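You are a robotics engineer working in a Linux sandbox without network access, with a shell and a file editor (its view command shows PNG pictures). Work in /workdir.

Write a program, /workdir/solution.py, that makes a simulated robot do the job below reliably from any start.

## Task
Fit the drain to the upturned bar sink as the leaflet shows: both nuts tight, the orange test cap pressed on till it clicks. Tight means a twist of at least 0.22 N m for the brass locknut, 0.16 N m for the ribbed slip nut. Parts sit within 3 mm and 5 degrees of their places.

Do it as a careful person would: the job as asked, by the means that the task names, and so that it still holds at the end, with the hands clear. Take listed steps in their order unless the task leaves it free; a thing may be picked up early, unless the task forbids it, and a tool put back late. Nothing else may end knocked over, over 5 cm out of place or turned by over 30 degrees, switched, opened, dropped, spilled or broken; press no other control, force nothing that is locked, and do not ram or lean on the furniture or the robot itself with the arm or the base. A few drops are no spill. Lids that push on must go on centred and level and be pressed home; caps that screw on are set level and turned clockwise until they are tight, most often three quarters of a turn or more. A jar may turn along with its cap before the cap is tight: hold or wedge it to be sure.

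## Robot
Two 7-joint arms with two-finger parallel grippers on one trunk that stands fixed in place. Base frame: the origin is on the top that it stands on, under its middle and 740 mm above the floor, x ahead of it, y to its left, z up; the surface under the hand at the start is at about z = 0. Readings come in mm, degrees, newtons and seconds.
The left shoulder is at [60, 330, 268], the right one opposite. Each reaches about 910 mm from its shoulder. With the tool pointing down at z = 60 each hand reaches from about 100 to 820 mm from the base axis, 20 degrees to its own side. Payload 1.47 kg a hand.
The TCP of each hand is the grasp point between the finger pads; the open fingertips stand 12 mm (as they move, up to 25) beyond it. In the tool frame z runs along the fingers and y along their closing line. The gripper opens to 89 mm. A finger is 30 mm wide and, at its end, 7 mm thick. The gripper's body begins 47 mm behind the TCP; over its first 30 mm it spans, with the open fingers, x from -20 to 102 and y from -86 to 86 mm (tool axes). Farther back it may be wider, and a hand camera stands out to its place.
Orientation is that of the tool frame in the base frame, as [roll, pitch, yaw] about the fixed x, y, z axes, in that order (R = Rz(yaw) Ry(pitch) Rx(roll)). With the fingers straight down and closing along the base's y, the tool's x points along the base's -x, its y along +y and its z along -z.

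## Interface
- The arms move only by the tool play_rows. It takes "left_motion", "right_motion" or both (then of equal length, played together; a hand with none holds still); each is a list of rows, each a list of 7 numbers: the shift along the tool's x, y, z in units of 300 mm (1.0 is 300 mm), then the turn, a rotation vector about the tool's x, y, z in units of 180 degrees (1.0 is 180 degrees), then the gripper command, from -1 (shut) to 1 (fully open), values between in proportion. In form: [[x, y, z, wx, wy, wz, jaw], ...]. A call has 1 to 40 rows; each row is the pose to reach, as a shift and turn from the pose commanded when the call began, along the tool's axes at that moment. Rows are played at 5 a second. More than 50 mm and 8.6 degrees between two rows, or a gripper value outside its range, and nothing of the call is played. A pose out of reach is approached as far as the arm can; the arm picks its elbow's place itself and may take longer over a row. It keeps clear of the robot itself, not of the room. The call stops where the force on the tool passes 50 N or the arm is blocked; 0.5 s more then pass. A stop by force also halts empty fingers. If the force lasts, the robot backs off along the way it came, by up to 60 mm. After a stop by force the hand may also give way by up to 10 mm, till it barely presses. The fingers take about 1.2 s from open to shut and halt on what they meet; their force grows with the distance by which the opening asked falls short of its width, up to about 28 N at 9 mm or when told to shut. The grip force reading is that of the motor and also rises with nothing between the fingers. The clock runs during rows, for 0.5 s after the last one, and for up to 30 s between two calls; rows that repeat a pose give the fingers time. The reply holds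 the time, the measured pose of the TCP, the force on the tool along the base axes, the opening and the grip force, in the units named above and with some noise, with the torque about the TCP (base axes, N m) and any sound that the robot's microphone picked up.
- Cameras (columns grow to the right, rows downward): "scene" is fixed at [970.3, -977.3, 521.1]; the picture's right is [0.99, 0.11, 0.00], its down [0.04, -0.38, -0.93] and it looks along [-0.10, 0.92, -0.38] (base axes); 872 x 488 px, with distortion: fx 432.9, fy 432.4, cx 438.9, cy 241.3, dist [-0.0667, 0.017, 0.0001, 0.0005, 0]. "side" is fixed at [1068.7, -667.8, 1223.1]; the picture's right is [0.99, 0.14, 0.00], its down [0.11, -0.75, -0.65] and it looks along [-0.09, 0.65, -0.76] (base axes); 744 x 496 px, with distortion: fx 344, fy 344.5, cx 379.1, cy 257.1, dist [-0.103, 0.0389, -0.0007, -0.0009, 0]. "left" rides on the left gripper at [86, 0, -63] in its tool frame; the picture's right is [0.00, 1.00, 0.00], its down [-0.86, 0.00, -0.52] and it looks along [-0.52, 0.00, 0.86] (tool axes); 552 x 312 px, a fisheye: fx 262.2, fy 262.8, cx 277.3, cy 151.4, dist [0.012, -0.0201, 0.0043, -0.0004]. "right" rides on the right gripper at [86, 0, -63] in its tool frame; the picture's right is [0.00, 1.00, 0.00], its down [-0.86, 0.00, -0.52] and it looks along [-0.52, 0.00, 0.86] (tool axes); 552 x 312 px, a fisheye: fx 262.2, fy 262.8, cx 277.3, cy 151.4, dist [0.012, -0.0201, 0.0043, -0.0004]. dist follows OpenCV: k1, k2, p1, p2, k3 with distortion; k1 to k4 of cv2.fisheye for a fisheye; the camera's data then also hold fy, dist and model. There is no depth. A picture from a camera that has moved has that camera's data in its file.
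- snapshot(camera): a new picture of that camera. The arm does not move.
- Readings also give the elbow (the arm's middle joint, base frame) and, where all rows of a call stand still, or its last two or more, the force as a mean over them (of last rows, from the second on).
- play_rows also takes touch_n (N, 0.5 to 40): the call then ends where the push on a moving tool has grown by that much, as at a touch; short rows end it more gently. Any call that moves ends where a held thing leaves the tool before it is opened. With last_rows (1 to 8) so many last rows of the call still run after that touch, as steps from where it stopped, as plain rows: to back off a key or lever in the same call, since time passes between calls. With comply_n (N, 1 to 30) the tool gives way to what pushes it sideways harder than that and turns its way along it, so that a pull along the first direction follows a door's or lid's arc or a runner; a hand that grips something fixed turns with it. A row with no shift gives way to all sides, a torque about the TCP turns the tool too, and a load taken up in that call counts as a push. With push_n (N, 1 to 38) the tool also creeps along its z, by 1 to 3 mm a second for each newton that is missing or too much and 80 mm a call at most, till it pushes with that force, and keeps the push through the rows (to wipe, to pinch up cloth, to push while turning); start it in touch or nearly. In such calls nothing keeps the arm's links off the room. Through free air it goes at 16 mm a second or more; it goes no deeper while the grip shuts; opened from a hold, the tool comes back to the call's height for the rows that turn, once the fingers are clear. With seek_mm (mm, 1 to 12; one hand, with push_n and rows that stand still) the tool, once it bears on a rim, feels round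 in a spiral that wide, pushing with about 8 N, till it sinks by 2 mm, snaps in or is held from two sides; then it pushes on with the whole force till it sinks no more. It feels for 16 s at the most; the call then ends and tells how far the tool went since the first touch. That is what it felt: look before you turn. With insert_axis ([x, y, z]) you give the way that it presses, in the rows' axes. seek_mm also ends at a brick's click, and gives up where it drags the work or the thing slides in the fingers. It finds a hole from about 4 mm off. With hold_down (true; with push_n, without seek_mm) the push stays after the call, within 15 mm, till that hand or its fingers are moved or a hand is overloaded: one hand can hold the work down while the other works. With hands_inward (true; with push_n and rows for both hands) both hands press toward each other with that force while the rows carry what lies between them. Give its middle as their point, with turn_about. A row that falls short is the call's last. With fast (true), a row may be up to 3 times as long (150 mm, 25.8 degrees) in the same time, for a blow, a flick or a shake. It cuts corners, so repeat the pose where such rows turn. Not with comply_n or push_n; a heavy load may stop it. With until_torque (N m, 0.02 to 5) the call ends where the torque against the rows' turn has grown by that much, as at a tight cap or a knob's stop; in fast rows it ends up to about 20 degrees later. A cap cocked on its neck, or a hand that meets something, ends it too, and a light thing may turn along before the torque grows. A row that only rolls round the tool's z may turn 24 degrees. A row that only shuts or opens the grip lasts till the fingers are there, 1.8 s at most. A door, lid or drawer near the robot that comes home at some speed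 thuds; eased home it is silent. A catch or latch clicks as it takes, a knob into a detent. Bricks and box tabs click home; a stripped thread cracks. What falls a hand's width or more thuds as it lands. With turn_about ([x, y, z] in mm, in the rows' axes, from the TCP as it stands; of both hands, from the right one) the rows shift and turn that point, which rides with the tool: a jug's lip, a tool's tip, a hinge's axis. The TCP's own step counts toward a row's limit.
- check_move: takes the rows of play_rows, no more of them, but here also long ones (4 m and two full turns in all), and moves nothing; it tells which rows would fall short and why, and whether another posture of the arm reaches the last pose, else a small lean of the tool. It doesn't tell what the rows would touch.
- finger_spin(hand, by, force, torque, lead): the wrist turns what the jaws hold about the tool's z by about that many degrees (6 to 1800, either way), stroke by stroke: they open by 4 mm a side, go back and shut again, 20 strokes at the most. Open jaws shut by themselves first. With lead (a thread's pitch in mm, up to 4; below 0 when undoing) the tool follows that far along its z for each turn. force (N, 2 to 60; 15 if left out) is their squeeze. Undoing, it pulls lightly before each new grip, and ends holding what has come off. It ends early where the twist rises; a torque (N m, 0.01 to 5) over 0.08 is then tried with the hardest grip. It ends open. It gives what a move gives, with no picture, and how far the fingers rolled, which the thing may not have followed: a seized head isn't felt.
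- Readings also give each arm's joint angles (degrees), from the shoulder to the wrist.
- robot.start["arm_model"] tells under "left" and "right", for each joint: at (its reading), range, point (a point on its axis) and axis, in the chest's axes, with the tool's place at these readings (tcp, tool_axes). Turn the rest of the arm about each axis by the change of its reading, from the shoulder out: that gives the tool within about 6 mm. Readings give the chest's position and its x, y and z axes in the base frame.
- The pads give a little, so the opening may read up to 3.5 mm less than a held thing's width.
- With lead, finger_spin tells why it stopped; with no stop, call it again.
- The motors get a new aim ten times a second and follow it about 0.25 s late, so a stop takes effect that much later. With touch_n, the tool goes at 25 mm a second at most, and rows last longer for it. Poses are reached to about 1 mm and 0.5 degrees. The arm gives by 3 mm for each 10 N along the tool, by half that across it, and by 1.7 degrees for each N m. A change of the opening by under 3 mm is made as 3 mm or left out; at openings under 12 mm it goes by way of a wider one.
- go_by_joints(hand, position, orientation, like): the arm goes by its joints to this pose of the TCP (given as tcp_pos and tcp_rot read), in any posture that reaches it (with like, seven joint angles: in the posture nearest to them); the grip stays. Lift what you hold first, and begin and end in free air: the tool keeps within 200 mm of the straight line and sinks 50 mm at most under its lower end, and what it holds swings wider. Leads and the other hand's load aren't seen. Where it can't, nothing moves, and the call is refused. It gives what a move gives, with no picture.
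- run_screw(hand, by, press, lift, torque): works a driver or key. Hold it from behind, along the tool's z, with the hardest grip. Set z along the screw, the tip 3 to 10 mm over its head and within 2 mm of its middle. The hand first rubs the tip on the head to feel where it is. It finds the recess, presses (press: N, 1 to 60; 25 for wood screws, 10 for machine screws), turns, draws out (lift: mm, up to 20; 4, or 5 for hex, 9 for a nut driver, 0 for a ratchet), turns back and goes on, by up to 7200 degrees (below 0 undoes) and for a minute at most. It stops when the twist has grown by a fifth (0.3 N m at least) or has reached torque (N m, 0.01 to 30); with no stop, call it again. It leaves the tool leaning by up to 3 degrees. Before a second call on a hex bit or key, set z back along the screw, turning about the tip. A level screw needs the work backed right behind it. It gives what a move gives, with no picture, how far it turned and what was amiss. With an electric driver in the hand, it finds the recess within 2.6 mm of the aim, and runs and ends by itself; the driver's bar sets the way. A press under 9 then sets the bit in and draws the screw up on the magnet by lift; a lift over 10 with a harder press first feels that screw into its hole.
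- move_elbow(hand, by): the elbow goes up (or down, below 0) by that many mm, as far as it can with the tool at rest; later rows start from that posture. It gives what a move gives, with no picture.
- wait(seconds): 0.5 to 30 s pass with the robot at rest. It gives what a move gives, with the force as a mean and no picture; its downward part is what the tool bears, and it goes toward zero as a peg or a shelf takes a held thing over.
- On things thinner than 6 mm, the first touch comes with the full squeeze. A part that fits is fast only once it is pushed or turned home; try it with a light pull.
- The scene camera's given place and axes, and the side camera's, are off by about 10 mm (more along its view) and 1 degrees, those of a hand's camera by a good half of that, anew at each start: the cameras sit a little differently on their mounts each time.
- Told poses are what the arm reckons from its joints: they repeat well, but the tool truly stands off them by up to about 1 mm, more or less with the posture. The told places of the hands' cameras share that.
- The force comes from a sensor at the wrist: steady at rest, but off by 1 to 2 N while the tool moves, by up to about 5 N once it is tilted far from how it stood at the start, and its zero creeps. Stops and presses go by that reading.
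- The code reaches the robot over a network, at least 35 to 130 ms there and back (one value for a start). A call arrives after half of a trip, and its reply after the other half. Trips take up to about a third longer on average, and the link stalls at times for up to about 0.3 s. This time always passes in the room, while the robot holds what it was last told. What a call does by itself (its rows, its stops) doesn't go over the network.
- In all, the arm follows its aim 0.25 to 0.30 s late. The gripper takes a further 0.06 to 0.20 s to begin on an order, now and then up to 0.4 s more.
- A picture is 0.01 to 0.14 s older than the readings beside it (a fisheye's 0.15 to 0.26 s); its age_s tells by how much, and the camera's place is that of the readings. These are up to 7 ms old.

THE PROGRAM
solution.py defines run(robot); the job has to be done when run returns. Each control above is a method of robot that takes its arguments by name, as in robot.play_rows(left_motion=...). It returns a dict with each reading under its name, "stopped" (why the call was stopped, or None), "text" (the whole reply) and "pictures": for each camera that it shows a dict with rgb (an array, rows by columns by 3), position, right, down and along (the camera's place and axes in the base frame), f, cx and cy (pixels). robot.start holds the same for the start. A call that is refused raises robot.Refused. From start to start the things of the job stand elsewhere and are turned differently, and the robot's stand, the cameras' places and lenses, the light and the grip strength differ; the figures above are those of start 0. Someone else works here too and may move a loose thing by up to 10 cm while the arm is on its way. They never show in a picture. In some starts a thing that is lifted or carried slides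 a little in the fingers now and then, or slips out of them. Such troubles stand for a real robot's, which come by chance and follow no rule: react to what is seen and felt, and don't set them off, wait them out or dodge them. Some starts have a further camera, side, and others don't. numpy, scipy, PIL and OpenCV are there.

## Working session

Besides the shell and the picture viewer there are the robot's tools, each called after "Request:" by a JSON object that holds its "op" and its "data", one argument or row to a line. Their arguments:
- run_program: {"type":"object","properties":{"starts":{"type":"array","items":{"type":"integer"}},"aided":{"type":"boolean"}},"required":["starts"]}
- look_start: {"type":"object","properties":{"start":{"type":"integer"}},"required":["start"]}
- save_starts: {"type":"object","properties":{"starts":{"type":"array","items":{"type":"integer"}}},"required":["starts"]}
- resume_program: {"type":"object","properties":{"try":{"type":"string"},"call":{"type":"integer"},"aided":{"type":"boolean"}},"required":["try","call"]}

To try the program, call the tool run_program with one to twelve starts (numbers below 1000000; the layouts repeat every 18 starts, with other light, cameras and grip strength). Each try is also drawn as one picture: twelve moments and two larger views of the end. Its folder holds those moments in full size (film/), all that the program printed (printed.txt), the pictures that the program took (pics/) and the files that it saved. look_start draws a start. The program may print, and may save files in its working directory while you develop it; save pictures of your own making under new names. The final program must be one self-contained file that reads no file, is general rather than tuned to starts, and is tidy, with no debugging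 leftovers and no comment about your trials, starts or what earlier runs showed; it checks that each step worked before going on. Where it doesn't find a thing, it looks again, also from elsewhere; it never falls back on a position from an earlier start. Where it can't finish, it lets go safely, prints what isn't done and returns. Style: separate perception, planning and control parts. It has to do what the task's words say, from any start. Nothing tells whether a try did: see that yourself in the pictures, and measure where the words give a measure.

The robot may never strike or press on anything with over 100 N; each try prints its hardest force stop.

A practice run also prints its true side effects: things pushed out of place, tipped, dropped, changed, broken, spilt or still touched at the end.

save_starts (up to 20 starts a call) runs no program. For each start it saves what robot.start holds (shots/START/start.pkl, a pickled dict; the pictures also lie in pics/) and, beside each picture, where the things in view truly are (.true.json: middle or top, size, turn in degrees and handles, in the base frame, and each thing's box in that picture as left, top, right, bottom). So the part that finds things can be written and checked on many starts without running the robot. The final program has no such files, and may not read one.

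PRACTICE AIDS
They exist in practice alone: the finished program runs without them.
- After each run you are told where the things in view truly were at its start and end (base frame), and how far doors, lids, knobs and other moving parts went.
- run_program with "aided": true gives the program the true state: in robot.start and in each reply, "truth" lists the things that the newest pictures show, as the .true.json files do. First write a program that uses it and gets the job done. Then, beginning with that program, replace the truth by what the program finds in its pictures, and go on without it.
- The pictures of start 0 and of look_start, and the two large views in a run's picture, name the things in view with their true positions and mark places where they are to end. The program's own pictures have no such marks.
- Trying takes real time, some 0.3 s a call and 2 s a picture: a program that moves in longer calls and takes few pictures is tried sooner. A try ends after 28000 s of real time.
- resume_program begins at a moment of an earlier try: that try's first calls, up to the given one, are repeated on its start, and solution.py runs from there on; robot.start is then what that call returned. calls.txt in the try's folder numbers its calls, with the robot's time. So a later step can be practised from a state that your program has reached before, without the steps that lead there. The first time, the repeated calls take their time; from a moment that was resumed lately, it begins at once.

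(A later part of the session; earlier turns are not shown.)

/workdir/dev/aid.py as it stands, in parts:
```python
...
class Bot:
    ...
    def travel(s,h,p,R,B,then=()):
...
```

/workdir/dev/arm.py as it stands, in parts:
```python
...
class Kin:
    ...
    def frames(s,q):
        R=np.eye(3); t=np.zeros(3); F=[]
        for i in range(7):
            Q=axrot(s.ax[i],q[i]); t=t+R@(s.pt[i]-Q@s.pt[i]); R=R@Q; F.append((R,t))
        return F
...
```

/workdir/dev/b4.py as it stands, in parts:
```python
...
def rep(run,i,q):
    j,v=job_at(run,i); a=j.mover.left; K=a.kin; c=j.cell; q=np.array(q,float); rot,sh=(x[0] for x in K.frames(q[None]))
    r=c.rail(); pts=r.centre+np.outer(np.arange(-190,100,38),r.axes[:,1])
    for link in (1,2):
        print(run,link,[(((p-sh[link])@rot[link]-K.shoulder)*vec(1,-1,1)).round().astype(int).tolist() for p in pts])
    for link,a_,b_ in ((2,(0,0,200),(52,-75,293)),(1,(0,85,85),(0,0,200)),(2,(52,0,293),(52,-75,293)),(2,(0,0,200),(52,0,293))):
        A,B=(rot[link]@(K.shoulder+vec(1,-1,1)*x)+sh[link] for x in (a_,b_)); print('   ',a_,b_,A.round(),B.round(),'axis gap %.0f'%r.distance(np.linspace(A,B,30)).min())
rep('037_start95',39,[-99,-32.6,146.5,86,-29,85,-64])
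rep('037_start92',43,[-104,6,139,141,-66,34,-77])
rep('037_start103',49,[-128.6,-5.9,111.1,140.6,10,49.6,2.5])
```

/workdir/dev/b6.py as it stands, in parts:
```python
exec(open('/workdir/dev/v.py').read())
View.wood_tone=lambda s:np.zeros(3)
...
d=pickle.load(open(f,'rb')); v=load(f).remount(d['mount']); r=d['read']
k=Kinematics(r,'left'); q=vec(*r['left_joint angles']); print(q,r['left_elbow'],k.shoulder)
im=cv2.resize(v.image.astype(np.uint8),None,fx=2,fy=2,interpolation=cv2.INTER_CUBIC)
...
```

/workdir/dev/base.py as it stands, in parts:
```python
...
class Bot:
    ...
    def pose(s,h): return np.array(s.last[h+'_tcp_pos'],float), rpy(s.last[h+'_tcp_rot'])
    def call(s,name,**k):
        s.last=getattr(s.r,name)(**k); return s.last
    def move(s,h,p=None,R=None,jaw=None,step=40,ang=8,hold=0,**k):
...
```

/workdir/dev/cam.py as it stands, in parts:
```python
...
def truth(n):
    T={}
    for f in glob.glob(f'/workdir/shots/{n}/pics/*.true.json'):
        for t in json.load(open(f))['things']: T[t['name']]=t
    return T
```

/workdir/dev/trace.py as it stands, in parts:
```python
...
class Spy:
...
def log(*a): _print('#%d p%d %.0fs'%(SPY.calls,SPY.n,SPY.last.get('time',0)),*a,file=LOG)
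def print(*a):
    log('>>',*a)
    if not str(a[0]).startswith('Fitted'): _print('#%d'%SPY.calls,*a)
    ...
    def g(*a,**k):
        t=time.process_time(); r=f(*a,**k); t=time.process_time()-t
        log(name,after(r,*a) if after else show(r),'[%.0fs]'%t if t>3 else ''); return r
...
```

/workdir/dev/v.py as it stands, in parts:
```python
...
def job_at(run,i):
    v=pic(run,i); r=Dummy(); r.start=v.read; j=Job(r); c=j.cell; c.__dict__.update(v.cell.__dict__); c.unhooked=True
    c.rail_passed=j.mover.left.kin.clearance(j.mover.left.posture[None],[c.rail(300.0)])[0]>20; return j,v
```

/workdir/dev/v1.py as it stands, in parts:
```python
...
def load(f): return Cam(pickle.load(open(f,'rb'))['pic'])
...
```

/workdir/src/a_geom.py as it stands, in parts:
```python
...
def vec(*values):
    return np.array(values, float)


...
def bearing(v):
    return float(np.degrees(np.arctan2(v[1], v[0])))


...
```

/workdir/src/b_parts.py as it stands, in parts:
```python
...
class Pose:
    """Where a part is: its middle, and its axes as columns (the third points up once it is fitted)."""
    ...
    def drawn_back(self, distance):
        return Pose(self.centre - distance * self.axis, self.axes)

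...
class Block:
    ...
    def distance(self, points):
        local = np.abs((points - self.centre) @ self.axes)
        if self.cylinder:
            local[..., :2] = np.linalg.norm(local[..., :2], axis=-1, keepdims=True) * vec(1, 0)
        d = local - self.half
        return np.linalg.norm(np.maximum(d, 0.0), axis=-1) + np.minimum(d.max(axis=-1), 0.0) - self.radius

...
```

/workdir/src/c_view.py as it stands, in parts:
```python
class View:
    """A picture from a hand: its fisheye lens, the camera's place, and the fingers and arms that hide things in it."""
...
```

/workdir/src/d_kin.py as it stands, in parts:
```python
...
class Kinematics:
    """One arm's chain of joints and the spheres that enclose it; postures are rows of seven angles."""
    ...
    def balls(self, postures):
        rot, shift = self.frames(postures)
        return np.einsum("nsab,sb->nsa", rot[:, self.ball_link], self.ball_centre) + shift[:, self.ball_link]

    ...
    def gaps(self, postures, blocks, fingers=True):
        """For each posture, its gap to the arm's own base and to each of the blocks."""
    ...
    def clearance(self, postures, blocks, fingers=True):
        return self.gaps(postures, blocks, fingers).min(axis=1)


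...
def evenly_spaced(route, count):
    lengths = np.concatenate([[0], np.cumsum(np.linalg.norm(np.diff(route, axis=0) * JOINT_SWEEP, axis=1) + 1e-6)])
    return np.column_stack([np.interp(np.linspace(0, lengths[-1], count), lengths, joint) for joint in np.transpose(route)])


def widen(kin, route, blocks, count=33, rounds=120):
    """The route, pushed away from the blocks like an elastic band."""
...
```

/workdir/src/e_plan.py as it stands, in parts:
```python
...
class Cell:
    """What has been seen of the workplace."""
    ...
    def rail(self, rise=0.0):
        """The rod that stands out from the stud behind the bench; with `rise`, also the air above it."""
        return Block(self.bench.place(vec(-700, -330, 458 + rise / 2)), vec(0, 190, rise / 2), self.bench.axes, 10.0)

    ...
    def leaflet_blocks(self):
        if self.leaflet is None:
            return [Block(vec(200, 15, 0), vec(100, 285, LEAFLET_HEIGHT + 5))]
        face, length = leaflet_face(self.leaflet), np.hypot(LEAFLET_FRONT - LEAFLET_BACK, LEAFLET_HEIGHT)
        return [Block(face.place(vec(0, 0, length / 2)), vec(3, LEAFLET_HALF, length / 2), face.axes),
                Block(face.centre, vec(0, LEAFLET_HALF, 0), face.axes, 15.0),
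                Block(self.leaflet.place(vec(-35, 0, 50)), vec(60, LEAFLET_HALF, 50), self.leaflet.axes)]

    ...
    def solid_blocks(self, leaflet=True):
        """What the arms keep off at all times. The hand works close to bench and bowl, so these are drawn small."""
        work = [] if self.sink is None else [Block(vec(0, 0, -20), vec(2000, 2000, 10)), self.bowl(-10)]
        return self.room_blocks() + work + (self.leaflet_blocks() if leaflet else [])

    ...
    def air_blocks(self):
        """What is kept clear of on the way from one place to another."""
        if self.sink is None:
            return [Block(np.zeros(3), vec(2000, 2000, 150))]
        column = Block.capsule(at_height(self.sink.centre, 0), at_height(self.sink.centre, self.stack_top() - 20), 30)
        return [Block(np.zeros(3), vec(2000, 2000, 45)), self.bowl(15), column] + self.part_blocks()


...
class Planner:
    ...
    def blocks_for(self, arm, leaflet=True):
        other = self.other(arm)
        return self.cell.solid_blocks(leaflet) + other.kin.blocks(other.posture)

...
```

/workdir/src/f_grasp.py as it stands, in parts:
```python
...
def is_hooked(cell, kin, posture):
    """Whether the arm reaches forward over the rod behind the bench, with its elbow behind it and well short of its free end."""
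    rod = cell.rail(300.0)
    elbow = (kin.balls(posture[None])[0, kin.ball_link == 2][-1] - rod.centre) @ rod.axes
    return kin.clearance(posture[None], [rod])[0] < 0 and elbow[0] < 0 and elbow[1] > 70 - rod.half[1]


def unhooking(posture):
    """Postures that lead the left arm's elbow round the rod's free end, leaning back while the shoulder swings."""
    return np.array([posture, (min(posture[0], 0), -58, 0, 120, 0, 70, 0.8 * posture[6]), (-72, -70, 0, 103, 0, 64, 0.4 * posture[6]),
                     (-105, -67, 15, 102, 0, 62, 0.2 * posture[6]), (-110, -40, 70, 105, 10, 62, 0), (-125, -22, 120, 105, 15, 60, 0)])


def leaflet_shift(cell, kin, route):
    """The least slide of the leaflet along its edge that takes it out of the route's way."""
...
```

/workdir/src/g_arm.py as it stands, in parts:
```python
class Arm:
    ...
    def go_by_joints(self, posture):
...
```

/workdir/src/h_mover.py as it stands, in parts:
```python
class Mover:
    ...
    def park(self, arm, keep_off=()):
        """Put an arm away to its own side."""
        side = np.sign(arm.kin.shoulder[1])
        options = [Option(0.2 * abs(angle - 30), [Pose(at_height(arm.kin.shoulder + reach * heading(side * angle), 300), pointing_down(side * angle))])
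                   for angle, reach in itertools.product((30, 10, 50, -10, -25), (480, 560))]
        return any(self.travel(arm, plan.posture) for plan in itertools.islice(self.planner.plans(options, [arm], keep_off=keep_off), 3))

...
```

View /workdir/pics/m.png

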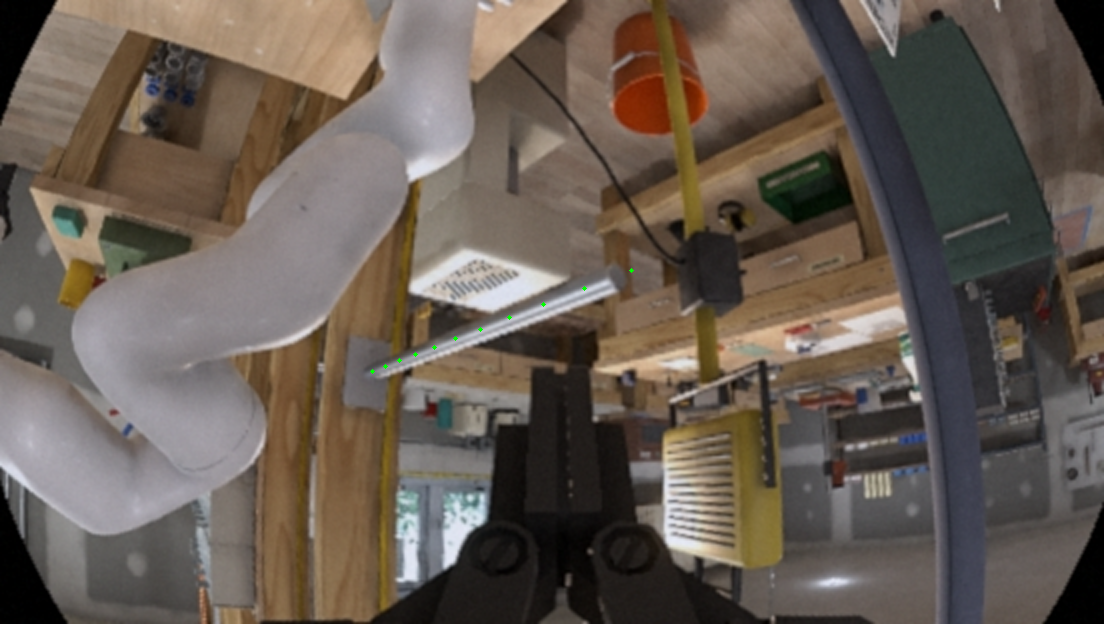

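```bash
cd /workdir; cat > dev/b7.py <<'EOF'
exec(open('/workdir/dev/v.py').read())
View.wood_tone=lambda s:np.zeros(3)
def rep(run,i,qs):
    j,v=job_at(run,i); c=j.cell
    k=Kinematics(v.read,'left'); R=c.rail()
    for q in qs or [v.read['left_joint angles']]:
        q=vec(*q); rot,sh=(a[0] for a in k.frames(q[None])); B=k.balls(q[None])[0]
        d=R.distance(B)-k.ball_radius; b=B[np.argmin(d)]; p=R.centre+R.axes[:,1]*((b-R.centre)@R.axes[:,1])
        print(run,q[:4],'gap %.0f'%d.min(),'ball',b.round(),'rodpt in link1',(((p-sh[1])@rot[1]-k.shoulder)*vec(1,-1,1)).round(),'link2',(((p-sh[2])@rot[2]-k.shoulder)*vec(1,-1,1)).round(),'dir2',((R.axes[:,1]@rot[2])*vec(1,-1,1)).round(2))
        for n,bl in zip(('face','top','foot'),c.leaflet_blocks()):
            d=bl.distance(B)-k.ball_radius; print('    ',n,'%.0f'%d.min(),'link',k.ball_link[np.argmin(d)],B[np.argmin(d)].round(),end='')
        print('\n    leaflet',c.leaflet.centre,bearing(c.leaflet.axes[:,0]),[ (t['centre'],t['yaw']) for n,t in v.truth.items() if n=='leaflet'])
rep('037_start95',39,[(-98.7,-32.2,146,85.2,-29,86,-64),(-103,-31.4,150.7,88.7,-31,83,-61)])
rep('037_start92',55,[(-104,4,140,139,-63,37,-75)])
rep('037_start103',49,None)
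EOF
python dev/b7.py; python - <<'EOF'
import pickle
for r in ('039_start95','040_start95'):
  f=open(f'/workdir/runs/{r}/calls.pkl','rb')
  while f:
    try: n,name,k,r=pickle.load(f)
    except EOFError: break
    print(n,name,r.get('left_joint angles'),r.get('left_ft_force'),r.get('left_elbow'),[l for l in r['text'].split('\n') if 'leant' in l])
EOF
```

```text
037_start95 [-98.7 -32.2 146.   85.2] gap 22 ball [ 76. 225. 437.] rodpt in link1 [ 21. -75. 212.] link2 [-59.  50. 212.] dir2 [-0.61 -0.59 -0.53]
     face 46 link 1 [148. 313. 316.]     top 32 link 1 [148. 313. 316.]     foot 148 link 0 [ 89. 335. 268.]
    leaflet [191.48  23.08   0.  ] -0.7678901888598101 [([193.0, 26.0, 133.0], 89.0)]
037_start95 [-103.   -31.4  150.7   88.7] gap 29 ball [ 83. 229. 439.] rodpt in link1 [ 26. -81. 207.] link2 [-62.  58. 207.] dir2 [-0.62 -0.6  -0.51]
     face 53 link 1 [149. 320. 316.]     top 39 link 1 [149. 320. 316.]     foot 149 link 0 [ 89. 337. 268.]
    leaflet [191.48  23.08   0.  ] -0.7678901888598101 [([193.0, 26.0, 133.0], 89.0)]
037_start92 [-104.    4.  140.  139.] gap 3 ball [ 57. 344. 468.] rodpt in link1 [ 15. -56. 191.] link2 [-47.  33. 191.] dir2 [-0.58 -0.81  0.07]
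     face 59 link 0 [116. 344. 268.]     top 44 link 0 [116. 344. 268.]     foot 147 link 0 [ 89. 337. 268.]
    leaflet [193.45  29.47   0.  ] -0.297207480996007 [([194.0, 27.0, 133.0], 90.0)]
037_start103 [-128.6   -5.9  111.1  140.6] gap 16 ball [ 73. 314. 467.] rodpt in link1 [ 44. -56. 187.] link2 [-67. -21. 187.] dir2 [ 0.31 -0.95 -0.08]
     face 45 link 0 [ 83. 349. 268.]     top 31 link 0 [ 83. 349. 268.]     foot 134 link 0 [ 83. 349. 268.]
    leaflet [193.38  68.39   0.  ] -2.173928918551831 [([195.0, 66.0, 133.0], 88.0)]
1 play_rows [-101.0, -31.8, 147.0, 91.8, -30.7, 79.5, -61.9] [0.6, 0.5, 0.6] [124.8, 147.0, 494.0] []
2 play_rows [-100.3, -32.0, 146.9, 90.3, -30.2, 81.1, -62.3] [0.7, 1.0, 0.1] [123.2, 146.0, 492.9] []
3 play_rows [-99.7, -32.4, 146.8, 88.4, -29.6, 82.9, -62.8] [0.6, 0.7, 0.4] [121.0, 143.1, 491.8] []
4 play_rows [-99.1, -32.9, 146.8, 86.5, -29.1, 84.6, -63.2] [0.9, 0.8, 0.4] [118.9, 141.0, 490.1] []
5 play_rows [-98.7, -32.2, 146.0, 85.2, -29.1, 86.0, -64.4] [0.8, 0.5, 0.7] [117.8, 143.9, 493.1] ['the left upper arm leant on something, up to 15 N']
6 play_rows [-98.5, -31.9, 145.1, 83.8, -29.1, 87.6, -65.7] [0.9, 0.5, 0.5] [118.1, 145.1, 494.1] ['the left upper arm leant on something, up to 41 N']
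7 play_rows [-102.7, -30.3, 150.5, 82.0, -32.0, 90.4, -65.4] [0.9, 0.6, 0.2] [125.9, 153.0, 497.8] ['the left upper arm leant on something, up to 57 N']
1 play_rows [-99.9, -32.2, 146.8, 89.0, -29.8, 82.3, -62.6] [0.9, 0.8, 0.6] [122.0, 144.1, 493.1] []
2 move_elbow [-103.0, -31.4, 150.7, 88.7, -31.6, 83.2, -61.6] [0.6, 0.4, 0.1] [128.1, 149.1, 493.9] ['the left upper arm leant on something, up to 39 N']
3 go_by_joints [-130.1, -30.9, 129.7, 86.2, -0.8, 82.9, -40.5] [0.5, 0.7, 0.2] [206.0, 219.0, 501.9] []
4 go_by_joints [-163.4, -28.1, 117.3, 83.1, 25.1, 83.9, -15.7] [0.7, 0.4, 0.0] [226.1, 328.9, 515.1] []
5 go_by_joints [-163.3, -28.2, 117.3, 83.2, 25.1, 83.8, -15.8] [0.2, 0.5, 0.2] [226.1, 328.9, 515.1] []
6 go_by_joints [-163.3, -28.2, 117.3, 83.2, 25.1, 83.8, -15.8] [0.1, 0.3, 0.1] [226.1, 328.9, 515.1] []
7 go_by_joints [-163.3, -28.2, 117.3, 83.2, 25.1, 83.8, -15.8] [0.4, 0.5, 0.2] [226.1, 328.9, 515.1] []
8 play_rows [-163.3, -28.2, 117.3, 83.2, 25.1, 83.8, -15.8] [0.4, 0.3, 0.0] [226.1, 328.9, 515.1] []
9 wait [-163.3, -28.2, 117.3, 83.2, 25.1, 83.8, -15.8] [0.3, 0.2, 0.3] [226.1, 328.9, 515.1] []
10 snapshot None None None []
```

```bash
cd /workdir; cat > dev/t1.py <<'EOF'
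def go(job,a):
    c=job.cell; m=job.mover; a.asked_opening=47.0; job.fitter.grasp=None; r=m.right; r.wood=a.wood=np.zeros(3); k=a.kin
    a.move(a.aim.drawn_back(15))
    m.park(a); R=c.rail()
    def gap(q): return k.gaps(q[None],[R])[0,0]
    for q1,q2,q3 in ((-32,146,60),(-32,146,40),(-32,120,60),(-32,165,60),(-45,146,50),(-20,146,70),(-10,146,75),(-32,90,50),(-20,110,60),(-5,110,80)):
        qs=[vec(q0,q1,q2,q3,-20,50,-40) for q0 in np.arange(-165,0,0.25)]
        gs=np.array([gap(q) for q in qs]); line=[qs[np.argmax(gs<g)] for g in np.arange(36,-5,-2.0) if (gs<g).any()]
        if not line: log('none',q1,q2); continue
        other=k.clearance(np.array(line),[b for b in m.planner.blocks_for(a)+c.air_blocks() if np.linalg.norm(b.centre[:2]-R.centre[:2])>1]).min()
        if other<10: log('tight',q1,q2,other); continue
        if not m.travel(a,line[0]): log('noroute',q1,q2); continue
        for q in line:
            goal=k.pose(q)
            rep=a.call('go_by_joints',hand='left',position=goal.centre.tolist(),orientation=Rotation.from_matrix(goal.axes).as_euler('xyz',degrees=True).tolist(),like=q.tolist()); a.aim=a.tool
            if 'leant' in rep['text']: break
        log('RESULT',q,'->',a.posture,'gap asked %.1f now %.1f'%(gap(q),gap(a.posture)),'leant' in rep['text'],'other %.0f'%other)
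        a.go_by_joints(line[0])
EOF
python dev/res.py 037_start95 39 dev/t1.py
```

```text
call 319
```

Request:
{"op": "resume_program", "data": {
  "try": "037_start95",
  "call": 327,
  "aided": true
}}

```text
start 95: the program ran to its end; ended at 583 s after 82 calls; force stops 0; side effects: none; picture: runs/042_start95/film.png
truly, at the start (base frame, mm): upturned bar sink middle [512.0, 29.0, 70.0], turned 161.0 degrees; rubber gasket middle [559.0, -259.0, 23.0], turned 82.0 degrees; friction ring middle [470.0, -317.0, 22.0], turned 82.0 degrees; tailpiece washer middle [386.0, 319.0, 11.0], turned 130.0 degrees; flanged tailpiece middle [549.0, 218.0, 17.0], turned -5.0 degrees; brass locknut middle [401.0, -237.0, 27.0], turned 82.0 degrees; ribbed slip nut middle [635.0, 463.0, 9.0], turned 164.0 degrees; test cap middle [467.0, 263.0, 16.0], turned -70.0 degrees; leaflet middle [192.0, 26.0, 133.0], turned 89.0 degrees; ring board middle [475.0, -283.0, 11.0], turned 82.0 degrees; pipe board middle [490.0, 360.0, 15.0], turned 90.0 degrees
truly, at the end (base frame, mm): upturned bar sink middle [512.0, 28.0, 70.0], turned 161.0 degrees; rubber gasket middle [513.0, 27.0, 102.0], turned 7.0 degrees; friction ring middle [512.0, 28.0, 105.0], turned 0.0 degrees; tailpiece washer middle [513.0, 29.0, 141.0], turned 31.0 degrees; flanged tailpiece middle [513.0, 28.0, 180.0], turned 143.0 degrees; brass locknut middle [512.0, 28.0, 111.0], turned 158.0 degrees; ribbed slip nut middle [635.0, 463.0, 9.0], turned 164.0 degrees; test cap middle [467.0, 263.0, 16.0], turned -70.0 degrees; ring board middle [475.0, -283.0, 11.0], turned 82.0 degrees
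CONTACT 17 ['the left upper arm leant on something, up to 10 N']
CONTACT 18 ['the left upper arm leant on something, up to 18 N']
CONTACT 37 ['the left upper arm leant on something, up to 59 N', 'stopped (left hand): the arm was blocked (upper arm on something outside); the commanded pose is now the measured one']
CONTACT 38 ['the left upper arm leant on something, up to 40 N']
CONTACT 59 ['the left upper arm leant on something, up to 54 N', 'stopped (left hand): the arm was blocked (upper arm on something outside); the commanded pose is now the measured one']
CONTACT 81 ['the left upper arm leant on something, up to 51 N', 'stopped (left hand): the arm was blocked (upper arm on something outside); the commanded pose is now the measured one']
```

```bash
cd /workdir; grep -v feel runs/042_start95/log.txt | cut -c1-220
```

```text
#3 p0 498s park True left 
#3 p0 498s tight -32 146 -40.88666560729994
#3 p0 498s tight -32 146 -19.449461511671714
#17 p0 512s    text go_by_joints ['the left upper arm leant on something, up to 10 N']
#17 p0 512s RESULT [-94. -32. 120.  60. -20.  50. -40.] -> [-92.9 -32.8 117.6  60.4 -18.4  49.5 -40.4] gap asked 14.0 now 12.6 True other 14
#18 p0 514s    text go_by_joints ['the left upper arm leant on something, up to 18 N']
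#18 p0 514s tight -32 165 -95.99618691716267
#18 p0 514s tight -45 146 -99.96579178387366
#18 p0 514s tight -20 146 -29.398159701945197
#37 p0 536s    stopped go_by_joints stopped (left hand): the arm was blocked (upper arm on something outside); the commanded pose is now the measured one
#37 p0 536s    text go_by_joints ['the left upper arm leant on something, up to 59 N', 'stopped (left hand): the arm was blocked (upper arm on something outside); the commanded pose is now the measured one']
#37 p0 536s RESULT [-90. -10. 146.  75. -20.  50. -40.] -> [-86.3  -9.8 140.9  75.7 -19.   49.3 -40.3] gap asked 4.0 now 1.8 True other 11
#38 p0 539s    text go_by_joints ['the left upper arm leant on something, up to 40 N']
#59 p0 561s    stopped go_by_joints stopped (left hand): the arm was blocked (upper arm on something outside); the commanded pose is now the measured one
#59 p0 561s    text go_by_joints ['the left upper arm leant on something, up to 54 N', 'stopped (left hand): the arm was blocked (upper arm on something outside); the commanded pose is now the measured one']
#59 p0 561s RESULT [-85.8 -32.   90.   50.  -20.   50.  -40. ] -> [-92.  -32.9  92.3  46.8 -17.6  50.2 -41. ] gap asked -0.4 now 11.1 True other 14
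#81 p0 582s    stopped go_by_joints stopped (left hand): the arm was blocked (upper arm on something outside); the commanded pose is now the measured one
#81 p0 582s    text go_by_joints ['the left upper arm leant on something, up to 51 N', 'stopped (left hand): the arm was blocked (upper arm on something outside); the commanded pose is now the measured one']
#81 p0 582s RESULT [-85.2 -20.  110.   60.  -20.   50.  -40. ] -> [-93.2 -22.4 112.9  55.6 -15.3  50.9 -42.7] gap asked -2.1 now 8.0 True other 20
#82 p0 583s tight -5 110 -7.451185786910862
```

```bash
cd /workdir; cat > dev/b7.py <<'EOF'
exec(open('/workdir/dev/v.py').read())
View.wood_tone=lambda s:np.zeros(3)
j,v=job_at('037_start95',39); c=j.cell; k=Kinematics(v.read,'left'); R=c.rail()
def rep(q,tag):
    q=vec(*q); rot,sh=(a[0] for a in k.frames(q[None])); B=k.balls(q[None])[0]
    d=R.distance(B)-k.ball_radius
    P=np.array([(0.1,y,458) for y in (142,180,230,280)]); L=lambda n:' '.join(str(x) for x in (((P-sh[n])@rot[n]-k.shoulder)*vec(1,-1,1)).round().astype(int))
    print(tag,q[:4],'gap %.0f'%d.min(),'L2',L(2),'| L3',L(3)[:16])
for r in ('039_start95','042_start95'):
  f=open(f'/workdir/runs/{r}/calls.pkl','rb'); last=None
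  while True:
    try: n,name,a,r=pickle.load(f)
    except EOFError: break
    hit=[l[-8:] for l in r['text'].split('\n') if 'leant' in l]
    if hit and last: rep(last,'   before'); rep(r['left_joint angles'],'%d %s'%(n,hit[0])); print('      asked',np.round(a.get('like',[]),1))
    last=None if hit else r['left_joint angles']
EOF
python dev/b7.py
```

```text
   before [-99.1 -32.9 146.8  86.5] gap 24 L2 [-11  99 255] [-34  76 235] [-64  47 208] [-95  18 181] | L3 [ 86  99 227] [1
5  to 15 N [-98.7 -32.2 146.   85.2] gap 22 L2 [ -9 100 255] [-32  77 235] [-62  47 209] [-93  18 182] | L3 [ 85 100 229] [1
      asked []
   before [-94.  -32.9 117.8  60.2] gap 15 L2 [-41  79 259] [-53  49 239] [-69  11 212] [-86 -28 185] | L3 [ 36  79 195] [ 
17  to 10 N [-92.9 -32.8 117.6  60.4] gap 13 L2 [-37  78 260] [-50  49 239] [-67  11 212] [-84 -28 185] | L3 [ 37  78 199] [ 
      asked [-94. -32. 120.  60. -20.  50. -40.]
   before [-91.4  -9.9 144.   75.6] gap 5 L2 [ 85 141 219] [ 55 118 213] [ 16  88 204] [-23  58 196] | L3 [132 141 306] [1
37  to 59 N [-86.3  -9.8 140.9  75.7] gap 2 L2 [ 92 135 220] [ 61 114 214] [ 21  85 205] [-19  57 197] | L3 [133 135 313] [1
      asked [-90. -10. 146.  75. -20.  50. -40.]
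   before [-87.  -32.2  89.7  50.1] gap 2 L2 [-50  60 263] [-52  28 242] [-54 -14 216] [-57 -57 189] | L3 [ 10  60 195] [ 
59  to 54 N [-92.  -32.9  92.3  46.8] gap 11 L2 [-64  55 261] [-64  23 240] [-64 -19 213] [-64 -61 186] | L3 [ -4  55 186] [ 
      asked [-85.8 -32.   90.   50.  -20.   50.  -40. ]
   before [-86.9 -19.9 110.1  60.1] gap -0 L2 [ -7 125 244] [-21  92 231] [-40  49 214] [-58   6 197] | L3 [ 66 125 217] [ 
81  to 51 N [-93.2 -22.4 112.9  55.6] gap 8 L2 [-26 118 246] [-38  84 232] [-53  41 213] [-69  -3 194] | L3 [ 47 118 201] [ 
      asked [-85.2 -20.  110.   60.  -20.   50.  -40. ]
```

```bash
cd /workdir; cat > dev/b7.py <<'EOF'
exec(open('/workdir/dev/v.py').read())
View.wood_tone=lambda s:np.zeros(3)
import os
for d in sorted(glob.glob('runs/037_*')+glob.glob('runs/035_*')):
    run=os.path.basename(d); out=[]
    j,v=job_at(run,12); c=j.cell; k=Kinematics(v.read,'left'); R=c.rail()
    def gaps(qs):
        rot,sh=k.frames(qs); P=rot[:,2]@(k.shoulder+vec(5,-45,285))+sh[:,2]
        return k.gaps(qs,[R])[:,0],R.distance(P)-53
    for f in sorted(glob.glob(d+'/p_*left.pkl')):
        r=pickle.load(open(f,'rb'))['read']; q=vec(*r['left_joint angles']); g,l=gaps(q[None])
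        if min(g[0],l[0])<35: out.append('%s:%d/%d'%(f[-11:-9],g[0],l[0]))
    q0=vec(*pickle.load(open(d+'/p_001_right.pkl','rb'))['read']['left_joint angles'])
    c0=Cell(c.bench,c.leaflet,c.sink)
    if is_hooked(c0,k,q0):
        sh=leaflet_shift(c0,k,unhooking(q0)); c0.leaflet=Pose(c0.leaflet.centre+sh,c0.leaflet.axes)
        W=widen(k,unhooking(q0),c0.solid_blocks()+c0.air_blocks()); g,l=gaps(evenly_spaced(W,200)); u='unhook %d/%d'%(g.min(),l.min())
    else: u='free'
    print(run,u,' '.join(out))
EOF
python dev/b7.py
```

```text
Traceback (most recent call last):
  File "/workdir/dev/b7.py", line 6, in <module>
    j,v=job_at(run,12); c=j.cell; k=Kinematics(v.read,'left'); R=c.rail()
        ~~~~~~^^^^^^^^
  File "<string>", line 16, in job_at
  File "<string>", line 5, in pic
IndexError: list index out of range
```

```bash
cd /workdir; sed -i "s/glob.glob('runs\/037_\*')+glob.glob('runs\/035_\*')/glob.glob('runs\/037_*')+glob.glob('runs\/033_*')/" dev/b7.py; python dev/b7.py
```

```text
033_start55 unhook 22/59 07:16/40 08:21/38 09:28/42 10:24/48 33:22/38 34:21/37 38:32/70 48:21/39 49:21/40 52:33/60 55:20/40 56:19/39
033_start57 unhook 18/57 07:19/41 08:27/44 09:31/44 10:29/53 53:27/59 54:19/48
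033_start58 free 36:33/126 55:22/71 57:33/41
033_start59 unhook 18/58 07:22/45 08:31/51 10:30/54
033_start61 unhook 23/64 07:24/42 34:22/75
033_start62 free 07:18/40 08:22/45 22:8/43 24:27/56 36:31/61 38:29/59 49:28/57 60:27/56 71:27/56 85:28/57 96:27/56 07:27/57
033_start63 unhook 12/62 07:16/43 08:25/47 09:31/50 10:24/50 33:29/49 34:27/45 38:31/91 44:26/48 45:25/46 49:19/30 50:11/24 51:14/33 52:12/31
033_start64 unhook 19/58 07:21/35 08:17/40 10:25/50 34:20/64 43:16/40 44:16/40 50:16/40 51:16/39
037_start101 unhook 19/61 07:14/39 08:22/41 09:27/42 10:25/50 32:13/53 35:21/37 36:21/35 40:7/47 41:0/39
037_start102 unhook 8/63 07:16/45 08:28/48 09:30/52 10:25/53
037_start103 unhook 24/61 07:16/39 08:23/40 09:29/42 10:27/50 41:24/40 42:24/40 49:15/67 57:22/41 58:22/40
037_start104 unhook 8/62 07:8/18 08:34/63 29:31/66 31:21/57 35:17/22 36:25/29 38:9/39 39:2/31 41:27/45 45:26/50 46:26/49 53:26/50 54:32/53
037_start105 unhook 9/52 07:12/39 08:17/38 10:32/52 17:22/40 33:20/40 34:20/39 35:19/38 36:18/36 37:16/35 38:20/37 39:16/37 40:15/36 41:13/34 42:12/32 43:24/41 44:18/34 45:16/31 46:13/27 47:10/24 55:19/38 56:16/35 71:17/38 72:15/36 73:29/70 76:18/40 77:19/41 81:18/41 82:10/27
037_start106 free 07:14/39 08:18/44 10:33/65 31:16/45 32:16/44 34:33/67 43:11/42 44:11/41 45:9/40 46:7/37 47:3/29 48:13/44 49:13/43
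037_start107 free 49:32/47 50:29/44
037_start90 unhook 7/61 07:16/43 08:24/39 09:31/50 10:31/55 36:25/50 37:29/51 38:32/54 40:28/45 41:26/48 42:27/46 46:26/49 47:34/51 50:25/68 51:12/24 52:7/14 53:21/43 54:24/42
037_start92 unhook 7/61 07:12/36 34:30/64 35:28/63 36:21/43 37:31/47 67:28/56 68:33/59
037_start95 unhook 23/61 07:23/46 08:32/52 10:32/55 39:41/17 43:29/50 44:26/46
037_start96 unhook 13/57 07:17/35 08:18/45 10:22/50 29:22/18 30:14/51 34:11/34 35:9/31 39:17/44 40:13/40 41:34/60 43:34/66 52:16/44 53:13/40
037_start97 unhook 23/63 07:30/49
```

```bash
cd /workdir; grep -v "advance\|twist\|grip " runs/037_start102/log.txt | sed -n '/Fitted: locknut/,$p' | cut -c1-170 | head -40; echo; grep -v "advance\|twist\|grip " runs/037_start101/log.txt | sed -n '/Fitted: locknut/,$p' | grep -v "park\|nearby\|look_closer" | cut -c1-170 | head -75
```

```text
#236 p27 352s >> Fitted: locknut.
#236 p27 352s >> Setback: no safe way there was found.
#236 p27 352s >> Setback: no safe way there was found.
#236 p27 352s >> Setback: no safe way there was found.
#238 p27 363s park True right 
#239 p27 364s park True left 
#241 p27 367s start right c3/0 q[ 72  24 -38  59   0  83  38] [530.5  70.4 463.1] t156.0 y0 
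#245 p28 374s start right c3/0 q[ 54  26 -33  52  36  93 -59] [513.6  87.3 463.1] t156.0 y90 
#247 p29 375s find_sink ([514.3  69.4 140. ] t0.0 y8, 0.80) 
#248 p29 379s start right c2/0 q[ 52  35 -20  63  11  84  34] [547.3  69.4 273.8] t180.0 y0 
#250 p30 380s sight_stack [514.4  70.1 140. ] t0.0 y8 s=0.59| err [ 0.4 -0.9  0. ] t0 y98.0 
#252 p30 385s start right c30/28 q[ 61  35   4  72   7  38 -16] [382.9 363.1 297.1] t144.0 y75 
#254 p31 386s find_board ([464.7 441.8  -0. ] t0.0 y105, 0.76) 
#254 p31 386s note_loose  cap[407 272  13]4 iece[624 346  21]84  nut[479 539  21]23 sher[402 421  15]17 
#254 p31 386s >> Setback: no safe way there was found.
#254 p31 386s >> Setback: no safe way there was found.
#254 p31 386s >> Setback: no safe way there was found.
#257 p31 396s park True right 
#258 p31 398s park True left 
#260 p31 401s start right c3/0 q[ 72  24 -39  59   0  83  38] [531.3  70.1 463.1] t156.0 y0 
#263 p32 406s start right c4/0 q[ 54  26 -33  52  36  93 -59] [514.4  86.9 463.1] t156.0 y90 
#265 p33 407s find_sink ([514.5  69.3 140. ] t0.0 y8, 0.80) 
#266 p33 410s start right c2/0 q[ 52  35 -20  63  11  84  34] [547.5  69.3 273.8] t180.0 y0 
#268 p34 412s sight_stack [514.5  70.  140. ] t0.0 y8 s=0.60| err [ 0.5 -1.  -0. ] t0 y98.0 
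#270 p34 417s start right c30/28 q[ 59  34   6  74   6  37 -16] [384.8 357.  297.1] t144.0 y75 
#272 p35 418s find_board ([464.9 442.   -0. ] t0.0 y105, 0.74) 
#272 p35 418s note_loose  cap[407 272  13]4 iece[624 346  21]84  nut[479 539  21]23 sher[402 421  15]16 
#272 p35 418s >> Setback: no safe way there was found.
#272 p35 418s >> Setback: no safe way there was found.
#272 p35 418s >> Setback: no safe way there was found.
#275 p35 429s park True right 
#276 p35 430s park True left 
#278 p35 433s start right c3/0 q[ 72  24 -39  59   0  83  38] [531.3  70.  463.1] t156.0 y0 
#281 p36 437s start right c3/0 q[ 54  26 -33  52  36  93 -59] [514.5  86.8 463.1] t156.0 y90 
#283 p37 438s find_sink ([514.5  69.3 140. ] t0.0 y8, 0.79) 
#284 p37 442s start right c2/0 q[ 52  35 -20  63  11  84  34] [547.5  69.3 273.8] t180.0 y0 
#286 p38 443s sight_stack [514.2  69.9 140. ] t0.0 y8 s=0.60| err [ 0.2 -1.1  0. ] t0 y98.0 
#288 p38 449s start right c30/28 q[ 59  34   6  74   6  37 -16] [385.3 357.2 297.1] t144.0 y75 
#290 p39 450s find_board ([465.4 442.1  -0. ] t0.0 y105, 0.75) 
#290 p39 450s note_loose  cap[407 272  13]4 iece[624 346  21]84  nut[479 539  21]23 sher[402 421  15]16 

#218 p27 347s >> Fitted: locknut.
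#218 p27 347s >> Setback: no safe way there was found.
#218 p27 347s >> Setback: no safe way there was found.
#218 p27 347s >> Setback: no safe way there was found.
#223 p27 362s start right c3/0 q[ 87  10 -48  77  -8  78  40] [507.8  19.7 463.1] t156.0 y0 
#228 p28 369s start right c3/0 q[ 69  14 -47  71  32  89 -64] [490.9  36.5 463.1] t156.0 y90 
#230 p29 370s find_sink ([491.5  19.6 140. ] t0.0 y73, 0.80) 
#231 p29 373s start right c2/0 q[ 68  26 -41  82  17  79  26] [524.5  19.6 273.8] t180.0 y0 
#233 p30 374s sight_stack [490.9  19.5 140. ] t0.0 y73 s=0.61| err [-0.1  1.5  0. ] t0 y73.0 
#235 p30 378s start right c12/10 q[ 83  44 -36  61  -1  54  47] [481.3 292.7 297.1] t144.0 y15 
#237 p31 379s find_board ([486.1 323.4  -0. ] t0.0 y67, 0.51) 
#237 p31 379s note_loose  cap[366 299  20]18  nut[535 380  13]6 iece[441 344  40]2 sher[543 307  14]17 
#241 p31 389s start left c42/23 q[-126   -5  130  128    2   44   25] [541.  306.7  34.9] t174.7 y22 
#244 p32 393s sight_again tailpiece washer [542.5 305.6  15.2] t0.0 y-2 s=1.31| err [-0.5 -1.4  0.2] t0 y160.0 
#248 p33 398s sight_again tailpiece washer [542.7 305.9  15.3] t0.0 y-0 s=1.28| err [-0.3 -1.1  0.3] t0 y160.0 
#250 p33 404s feel False left [542.4 305.2  35.5] F[-0.1 -0.2  0.8] w52.8 short 0.7 
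#255 p34 410s sight_held tailpiece washer from [ 0.4 -0.  20.3] ax0.0 to [ 0.3  0.5 20.5] t179.3 y23 s=1.38 ax0.7 | err [-0.3  1.  -0.1] t0 
#260 p34 419s start left c11/0 q[-119  -14  152  102    7   67  151] [490.8  18.7 159.5] t179.3 y120 
#262 p35 420s sight_held tailpiece washer from [ 0.3  0.5 20.5] ax0.7 to [ 0.3 -0.3 20.8] t179.0 y23 s=1.51 ax1.0 | err [-0.7 -0.1  0.1] t1 
#262 p35 420s sight_stack [490.8  18.  140. ] t0.0 y73 s=0.67| err [-0.2 -0.   0. ] t0 y73.0 
#268 p35 429s feel True left [491.4  17.5 164.3] F[-0.1  0.4  1.2] w36.8 short 4.9 
#268 p35 429s lower True 
#272 p36 433s sight_stack [490.7  18.2 140. ] t0.0 y73 s=0.52| err [-0.3  0.2  0. ] t0 y73.0 
#272 p36 433s sight_on_stack tailpiece washer [490.6  18.1 141.3] t0.3 y98 s=1.48| err [-0.4  0.1  0.3] t0 y-103.0 
#272 p36 433s >> Fitted: tailpiece washer.
#273 p36 440s start left c25/23 q[-139  -17  138  108    3   81  154] [445.3 343.1  70.2] t156.8 y157 [4s]
#276 p37 443s sight_again tailpiece [419.2 337.3  46.5] t0.0 y0 s=0.10| err [-20.8  -3.7  -0.5] t0 y84.0 
#276 p37 443s note_loose  cap[366 299  20]18  nut[535 380  13]6 iece[440 339  41]1 
#276 p37 443s >> Setback: the tailpiece is no longer where it was.
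#277 p37 454s start left c25/22 q[-130  -18  111  115   28   81   21] [442.4 342.2  70.8] t157.0 y53 [4s]
#279 p38 455s sight_again tailpiece [439.8 339.5  46.5] t0.0 y-0 s=1.38| err [-0.2 -1.5 -0.5] t0 y84.0 
#285 p39 462s sight_again tailpiece [440.  339.8  46.5] t0.0 y-0 s=1.35| err [-0.  -1.2 -0.5] t0 y84.0 
#289 p40 469s sight_again tailpiece [440.1 340.1  46.5] t0.0 y0 s=1.49| err [ 0.1 -0.9 -0.5] t0 y84.0 
#294 p40 480s feel False left [441.6 342.1  76.6] F[0.6 0.4 0.7] w46.7 short 0.2 
#299 p41 485s sight_held tailpiece from [ 3.6 -0.  30. ] ax-11.9 to [ 3.2  0.3 30.5] t167.3 y53 s=1.59 ax-12.5 | err [-1.   1.   0.8] t0 
#300 p41 489s    stopped go_by_joints stopped (left hand): the held thing left the tool; the commanded pose is now the measured one
#300 p41 489s    text go_by_joints ['heard: thud', 'stopped (left hand): the held thing left the tool; the commanded pose is now the measured one']
#300 p41 489s >> Setback: the left arm was stopped: stopped (left hand): the held thing left the tool; the commanded pose is now the measured one.
#300 p41 489s >> Setback: the tailpiece is not in the hand.
#304 p41 496s start right c2/0 q[101  14 -68  77   0  77  36] [507.6  18.2 463.1] t156.0 y0 
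#308 p42 502s start right c4/0 q[ 78  17 -61  70  37  91 -66] [490.7  35.  463.1] t156.0 y90 
#310 p43 504s find_sink ([491.2  19.6 140. ] t0.0 y73, 0.74) 
#311 p43 507s start right c2/0 q[ 75  30 -53  81  23  81  23] [524.2  19.6 273.8] t180.0 y0 
#313 p44 508s sight_stack [491.2  19.4 140. ] t0.0 y73 s=0.55| err [0.2 1.4 0. ] t0 y73.0 
#314 p44 510s start right c6/4 q[ 77  44 -38  56  12  67  35] [496.3 246.8 304.3] t156.0 y15 
#316 p45 511s find_board ([488.1 323.3  -0. ] t0.0 y66, 0.64) 
#316 p45 511s note_loose  cap[366 299  20]18  nut[535 380  13]6 iece[477 170  21]88 
#319 p45 523s start left c23/11 q[-158  -13  148  116   43   79 -135] [490.1 212.   25.2] t140.0 y-107 
#324 p45 532s feel True left [478.7 173.9  62.3] F[0.9 0.3 1.4] w0.0 short 37.1 
#325 p45 535s feel False left [490.2 212.6  62.1] F[0.9 0.  0.6] w0.0 short 0.7 
#326 p45 536s drag_out None 
#333 p45 546s >> Setback: no safe way there was found.
#335 p45 550s >> Setback: no safe way there was found.
#337 p45 552s >> Setback: no safe way there was found.
#341 p45 559s start right c3/0 q[ 87  10 -48  77  -8  78  40] [508.   19.4 463.1] t156.0 y0 
#345 p46 564s start right c3/0 q[ 69  14 -47  71  32  89 -64] [491.2  36.2 463.1] t156.0 y90 
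#347 p47 565s find_sink ([491.5  19.3 140. ] t0.0 y73, 0.74) 
#348 p47 569s start right c2/0 q[ 68  26 -41  82  17  79  26] [524.5  19.3 273.8] t180.0 y0 
#350 p48 570s sight_stack [491.2  19.3 140. ] t0.0 y73 s=0.56| err [0.2 1.3 0. ] t0 y73.0 
#351 p48 572s start right c1/0 q[ 78  37 -33  65   0  68  53] [485.8 208.1 304.3] t156.0 y0 
#353 p49 573s find_board ([485.8 325.3  -0. ] t0.0 y65, 0.71) 
#353 p49 573s note_loose  cap[366 299  20]18  nut[535 380  13]6 iece[477 168  21]92 
#356 p49 584s start left c22/15 q[-165  -36  151   88   44  102 -150] [493.7 212.2  24.4] t132.0 y-127 
#361 p49 592s feel True left [482.1 174.   61.6] F[1.6 0.7 1.2] w0.0 short 37.2 
#362 p49 596s feel False left [494.5 212.2  61.2] F[1.5 0.2 0.5] w0.0 short 0.8 
#363 p49 597s drag_out None 
#363 p49 597s >> Setback: no safe way there was found.
#364 p49 598s >> Setback: no safe way there was found.
#364 p49 598s >> Setback: no safe way there was found.
#367 p49 608s start right c2/0 q[ 97  13 -62  77  -3  77  37] [508.   19.3 463.1] t156.0 y0 
#371 p50 614s start right c4/0 q[ 74  16 -55  70  35  90 -65] [491.2  36.1 463.1] t156.0 y90 
#373 p51 615s find_sink ([491.2  19.7 140. ] t0.0 y73, 0.74) 
#374 p51 618s start right c2/0 q[ 71  27 -46  81  20  79  25] [524.2  19.7 273.8] t180.0 y0 
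#376 p52 619s sight_stack [491.1  19.5 140. ] t0.0 y73 s=0.55| err [0.1 1.5 0. ] t0 y73.0 
#377 p52 621s start right c1/0 q[ 78  36 -33  66   0  68  53] [485.8 205.8 304.3] t156.0 y0 
```

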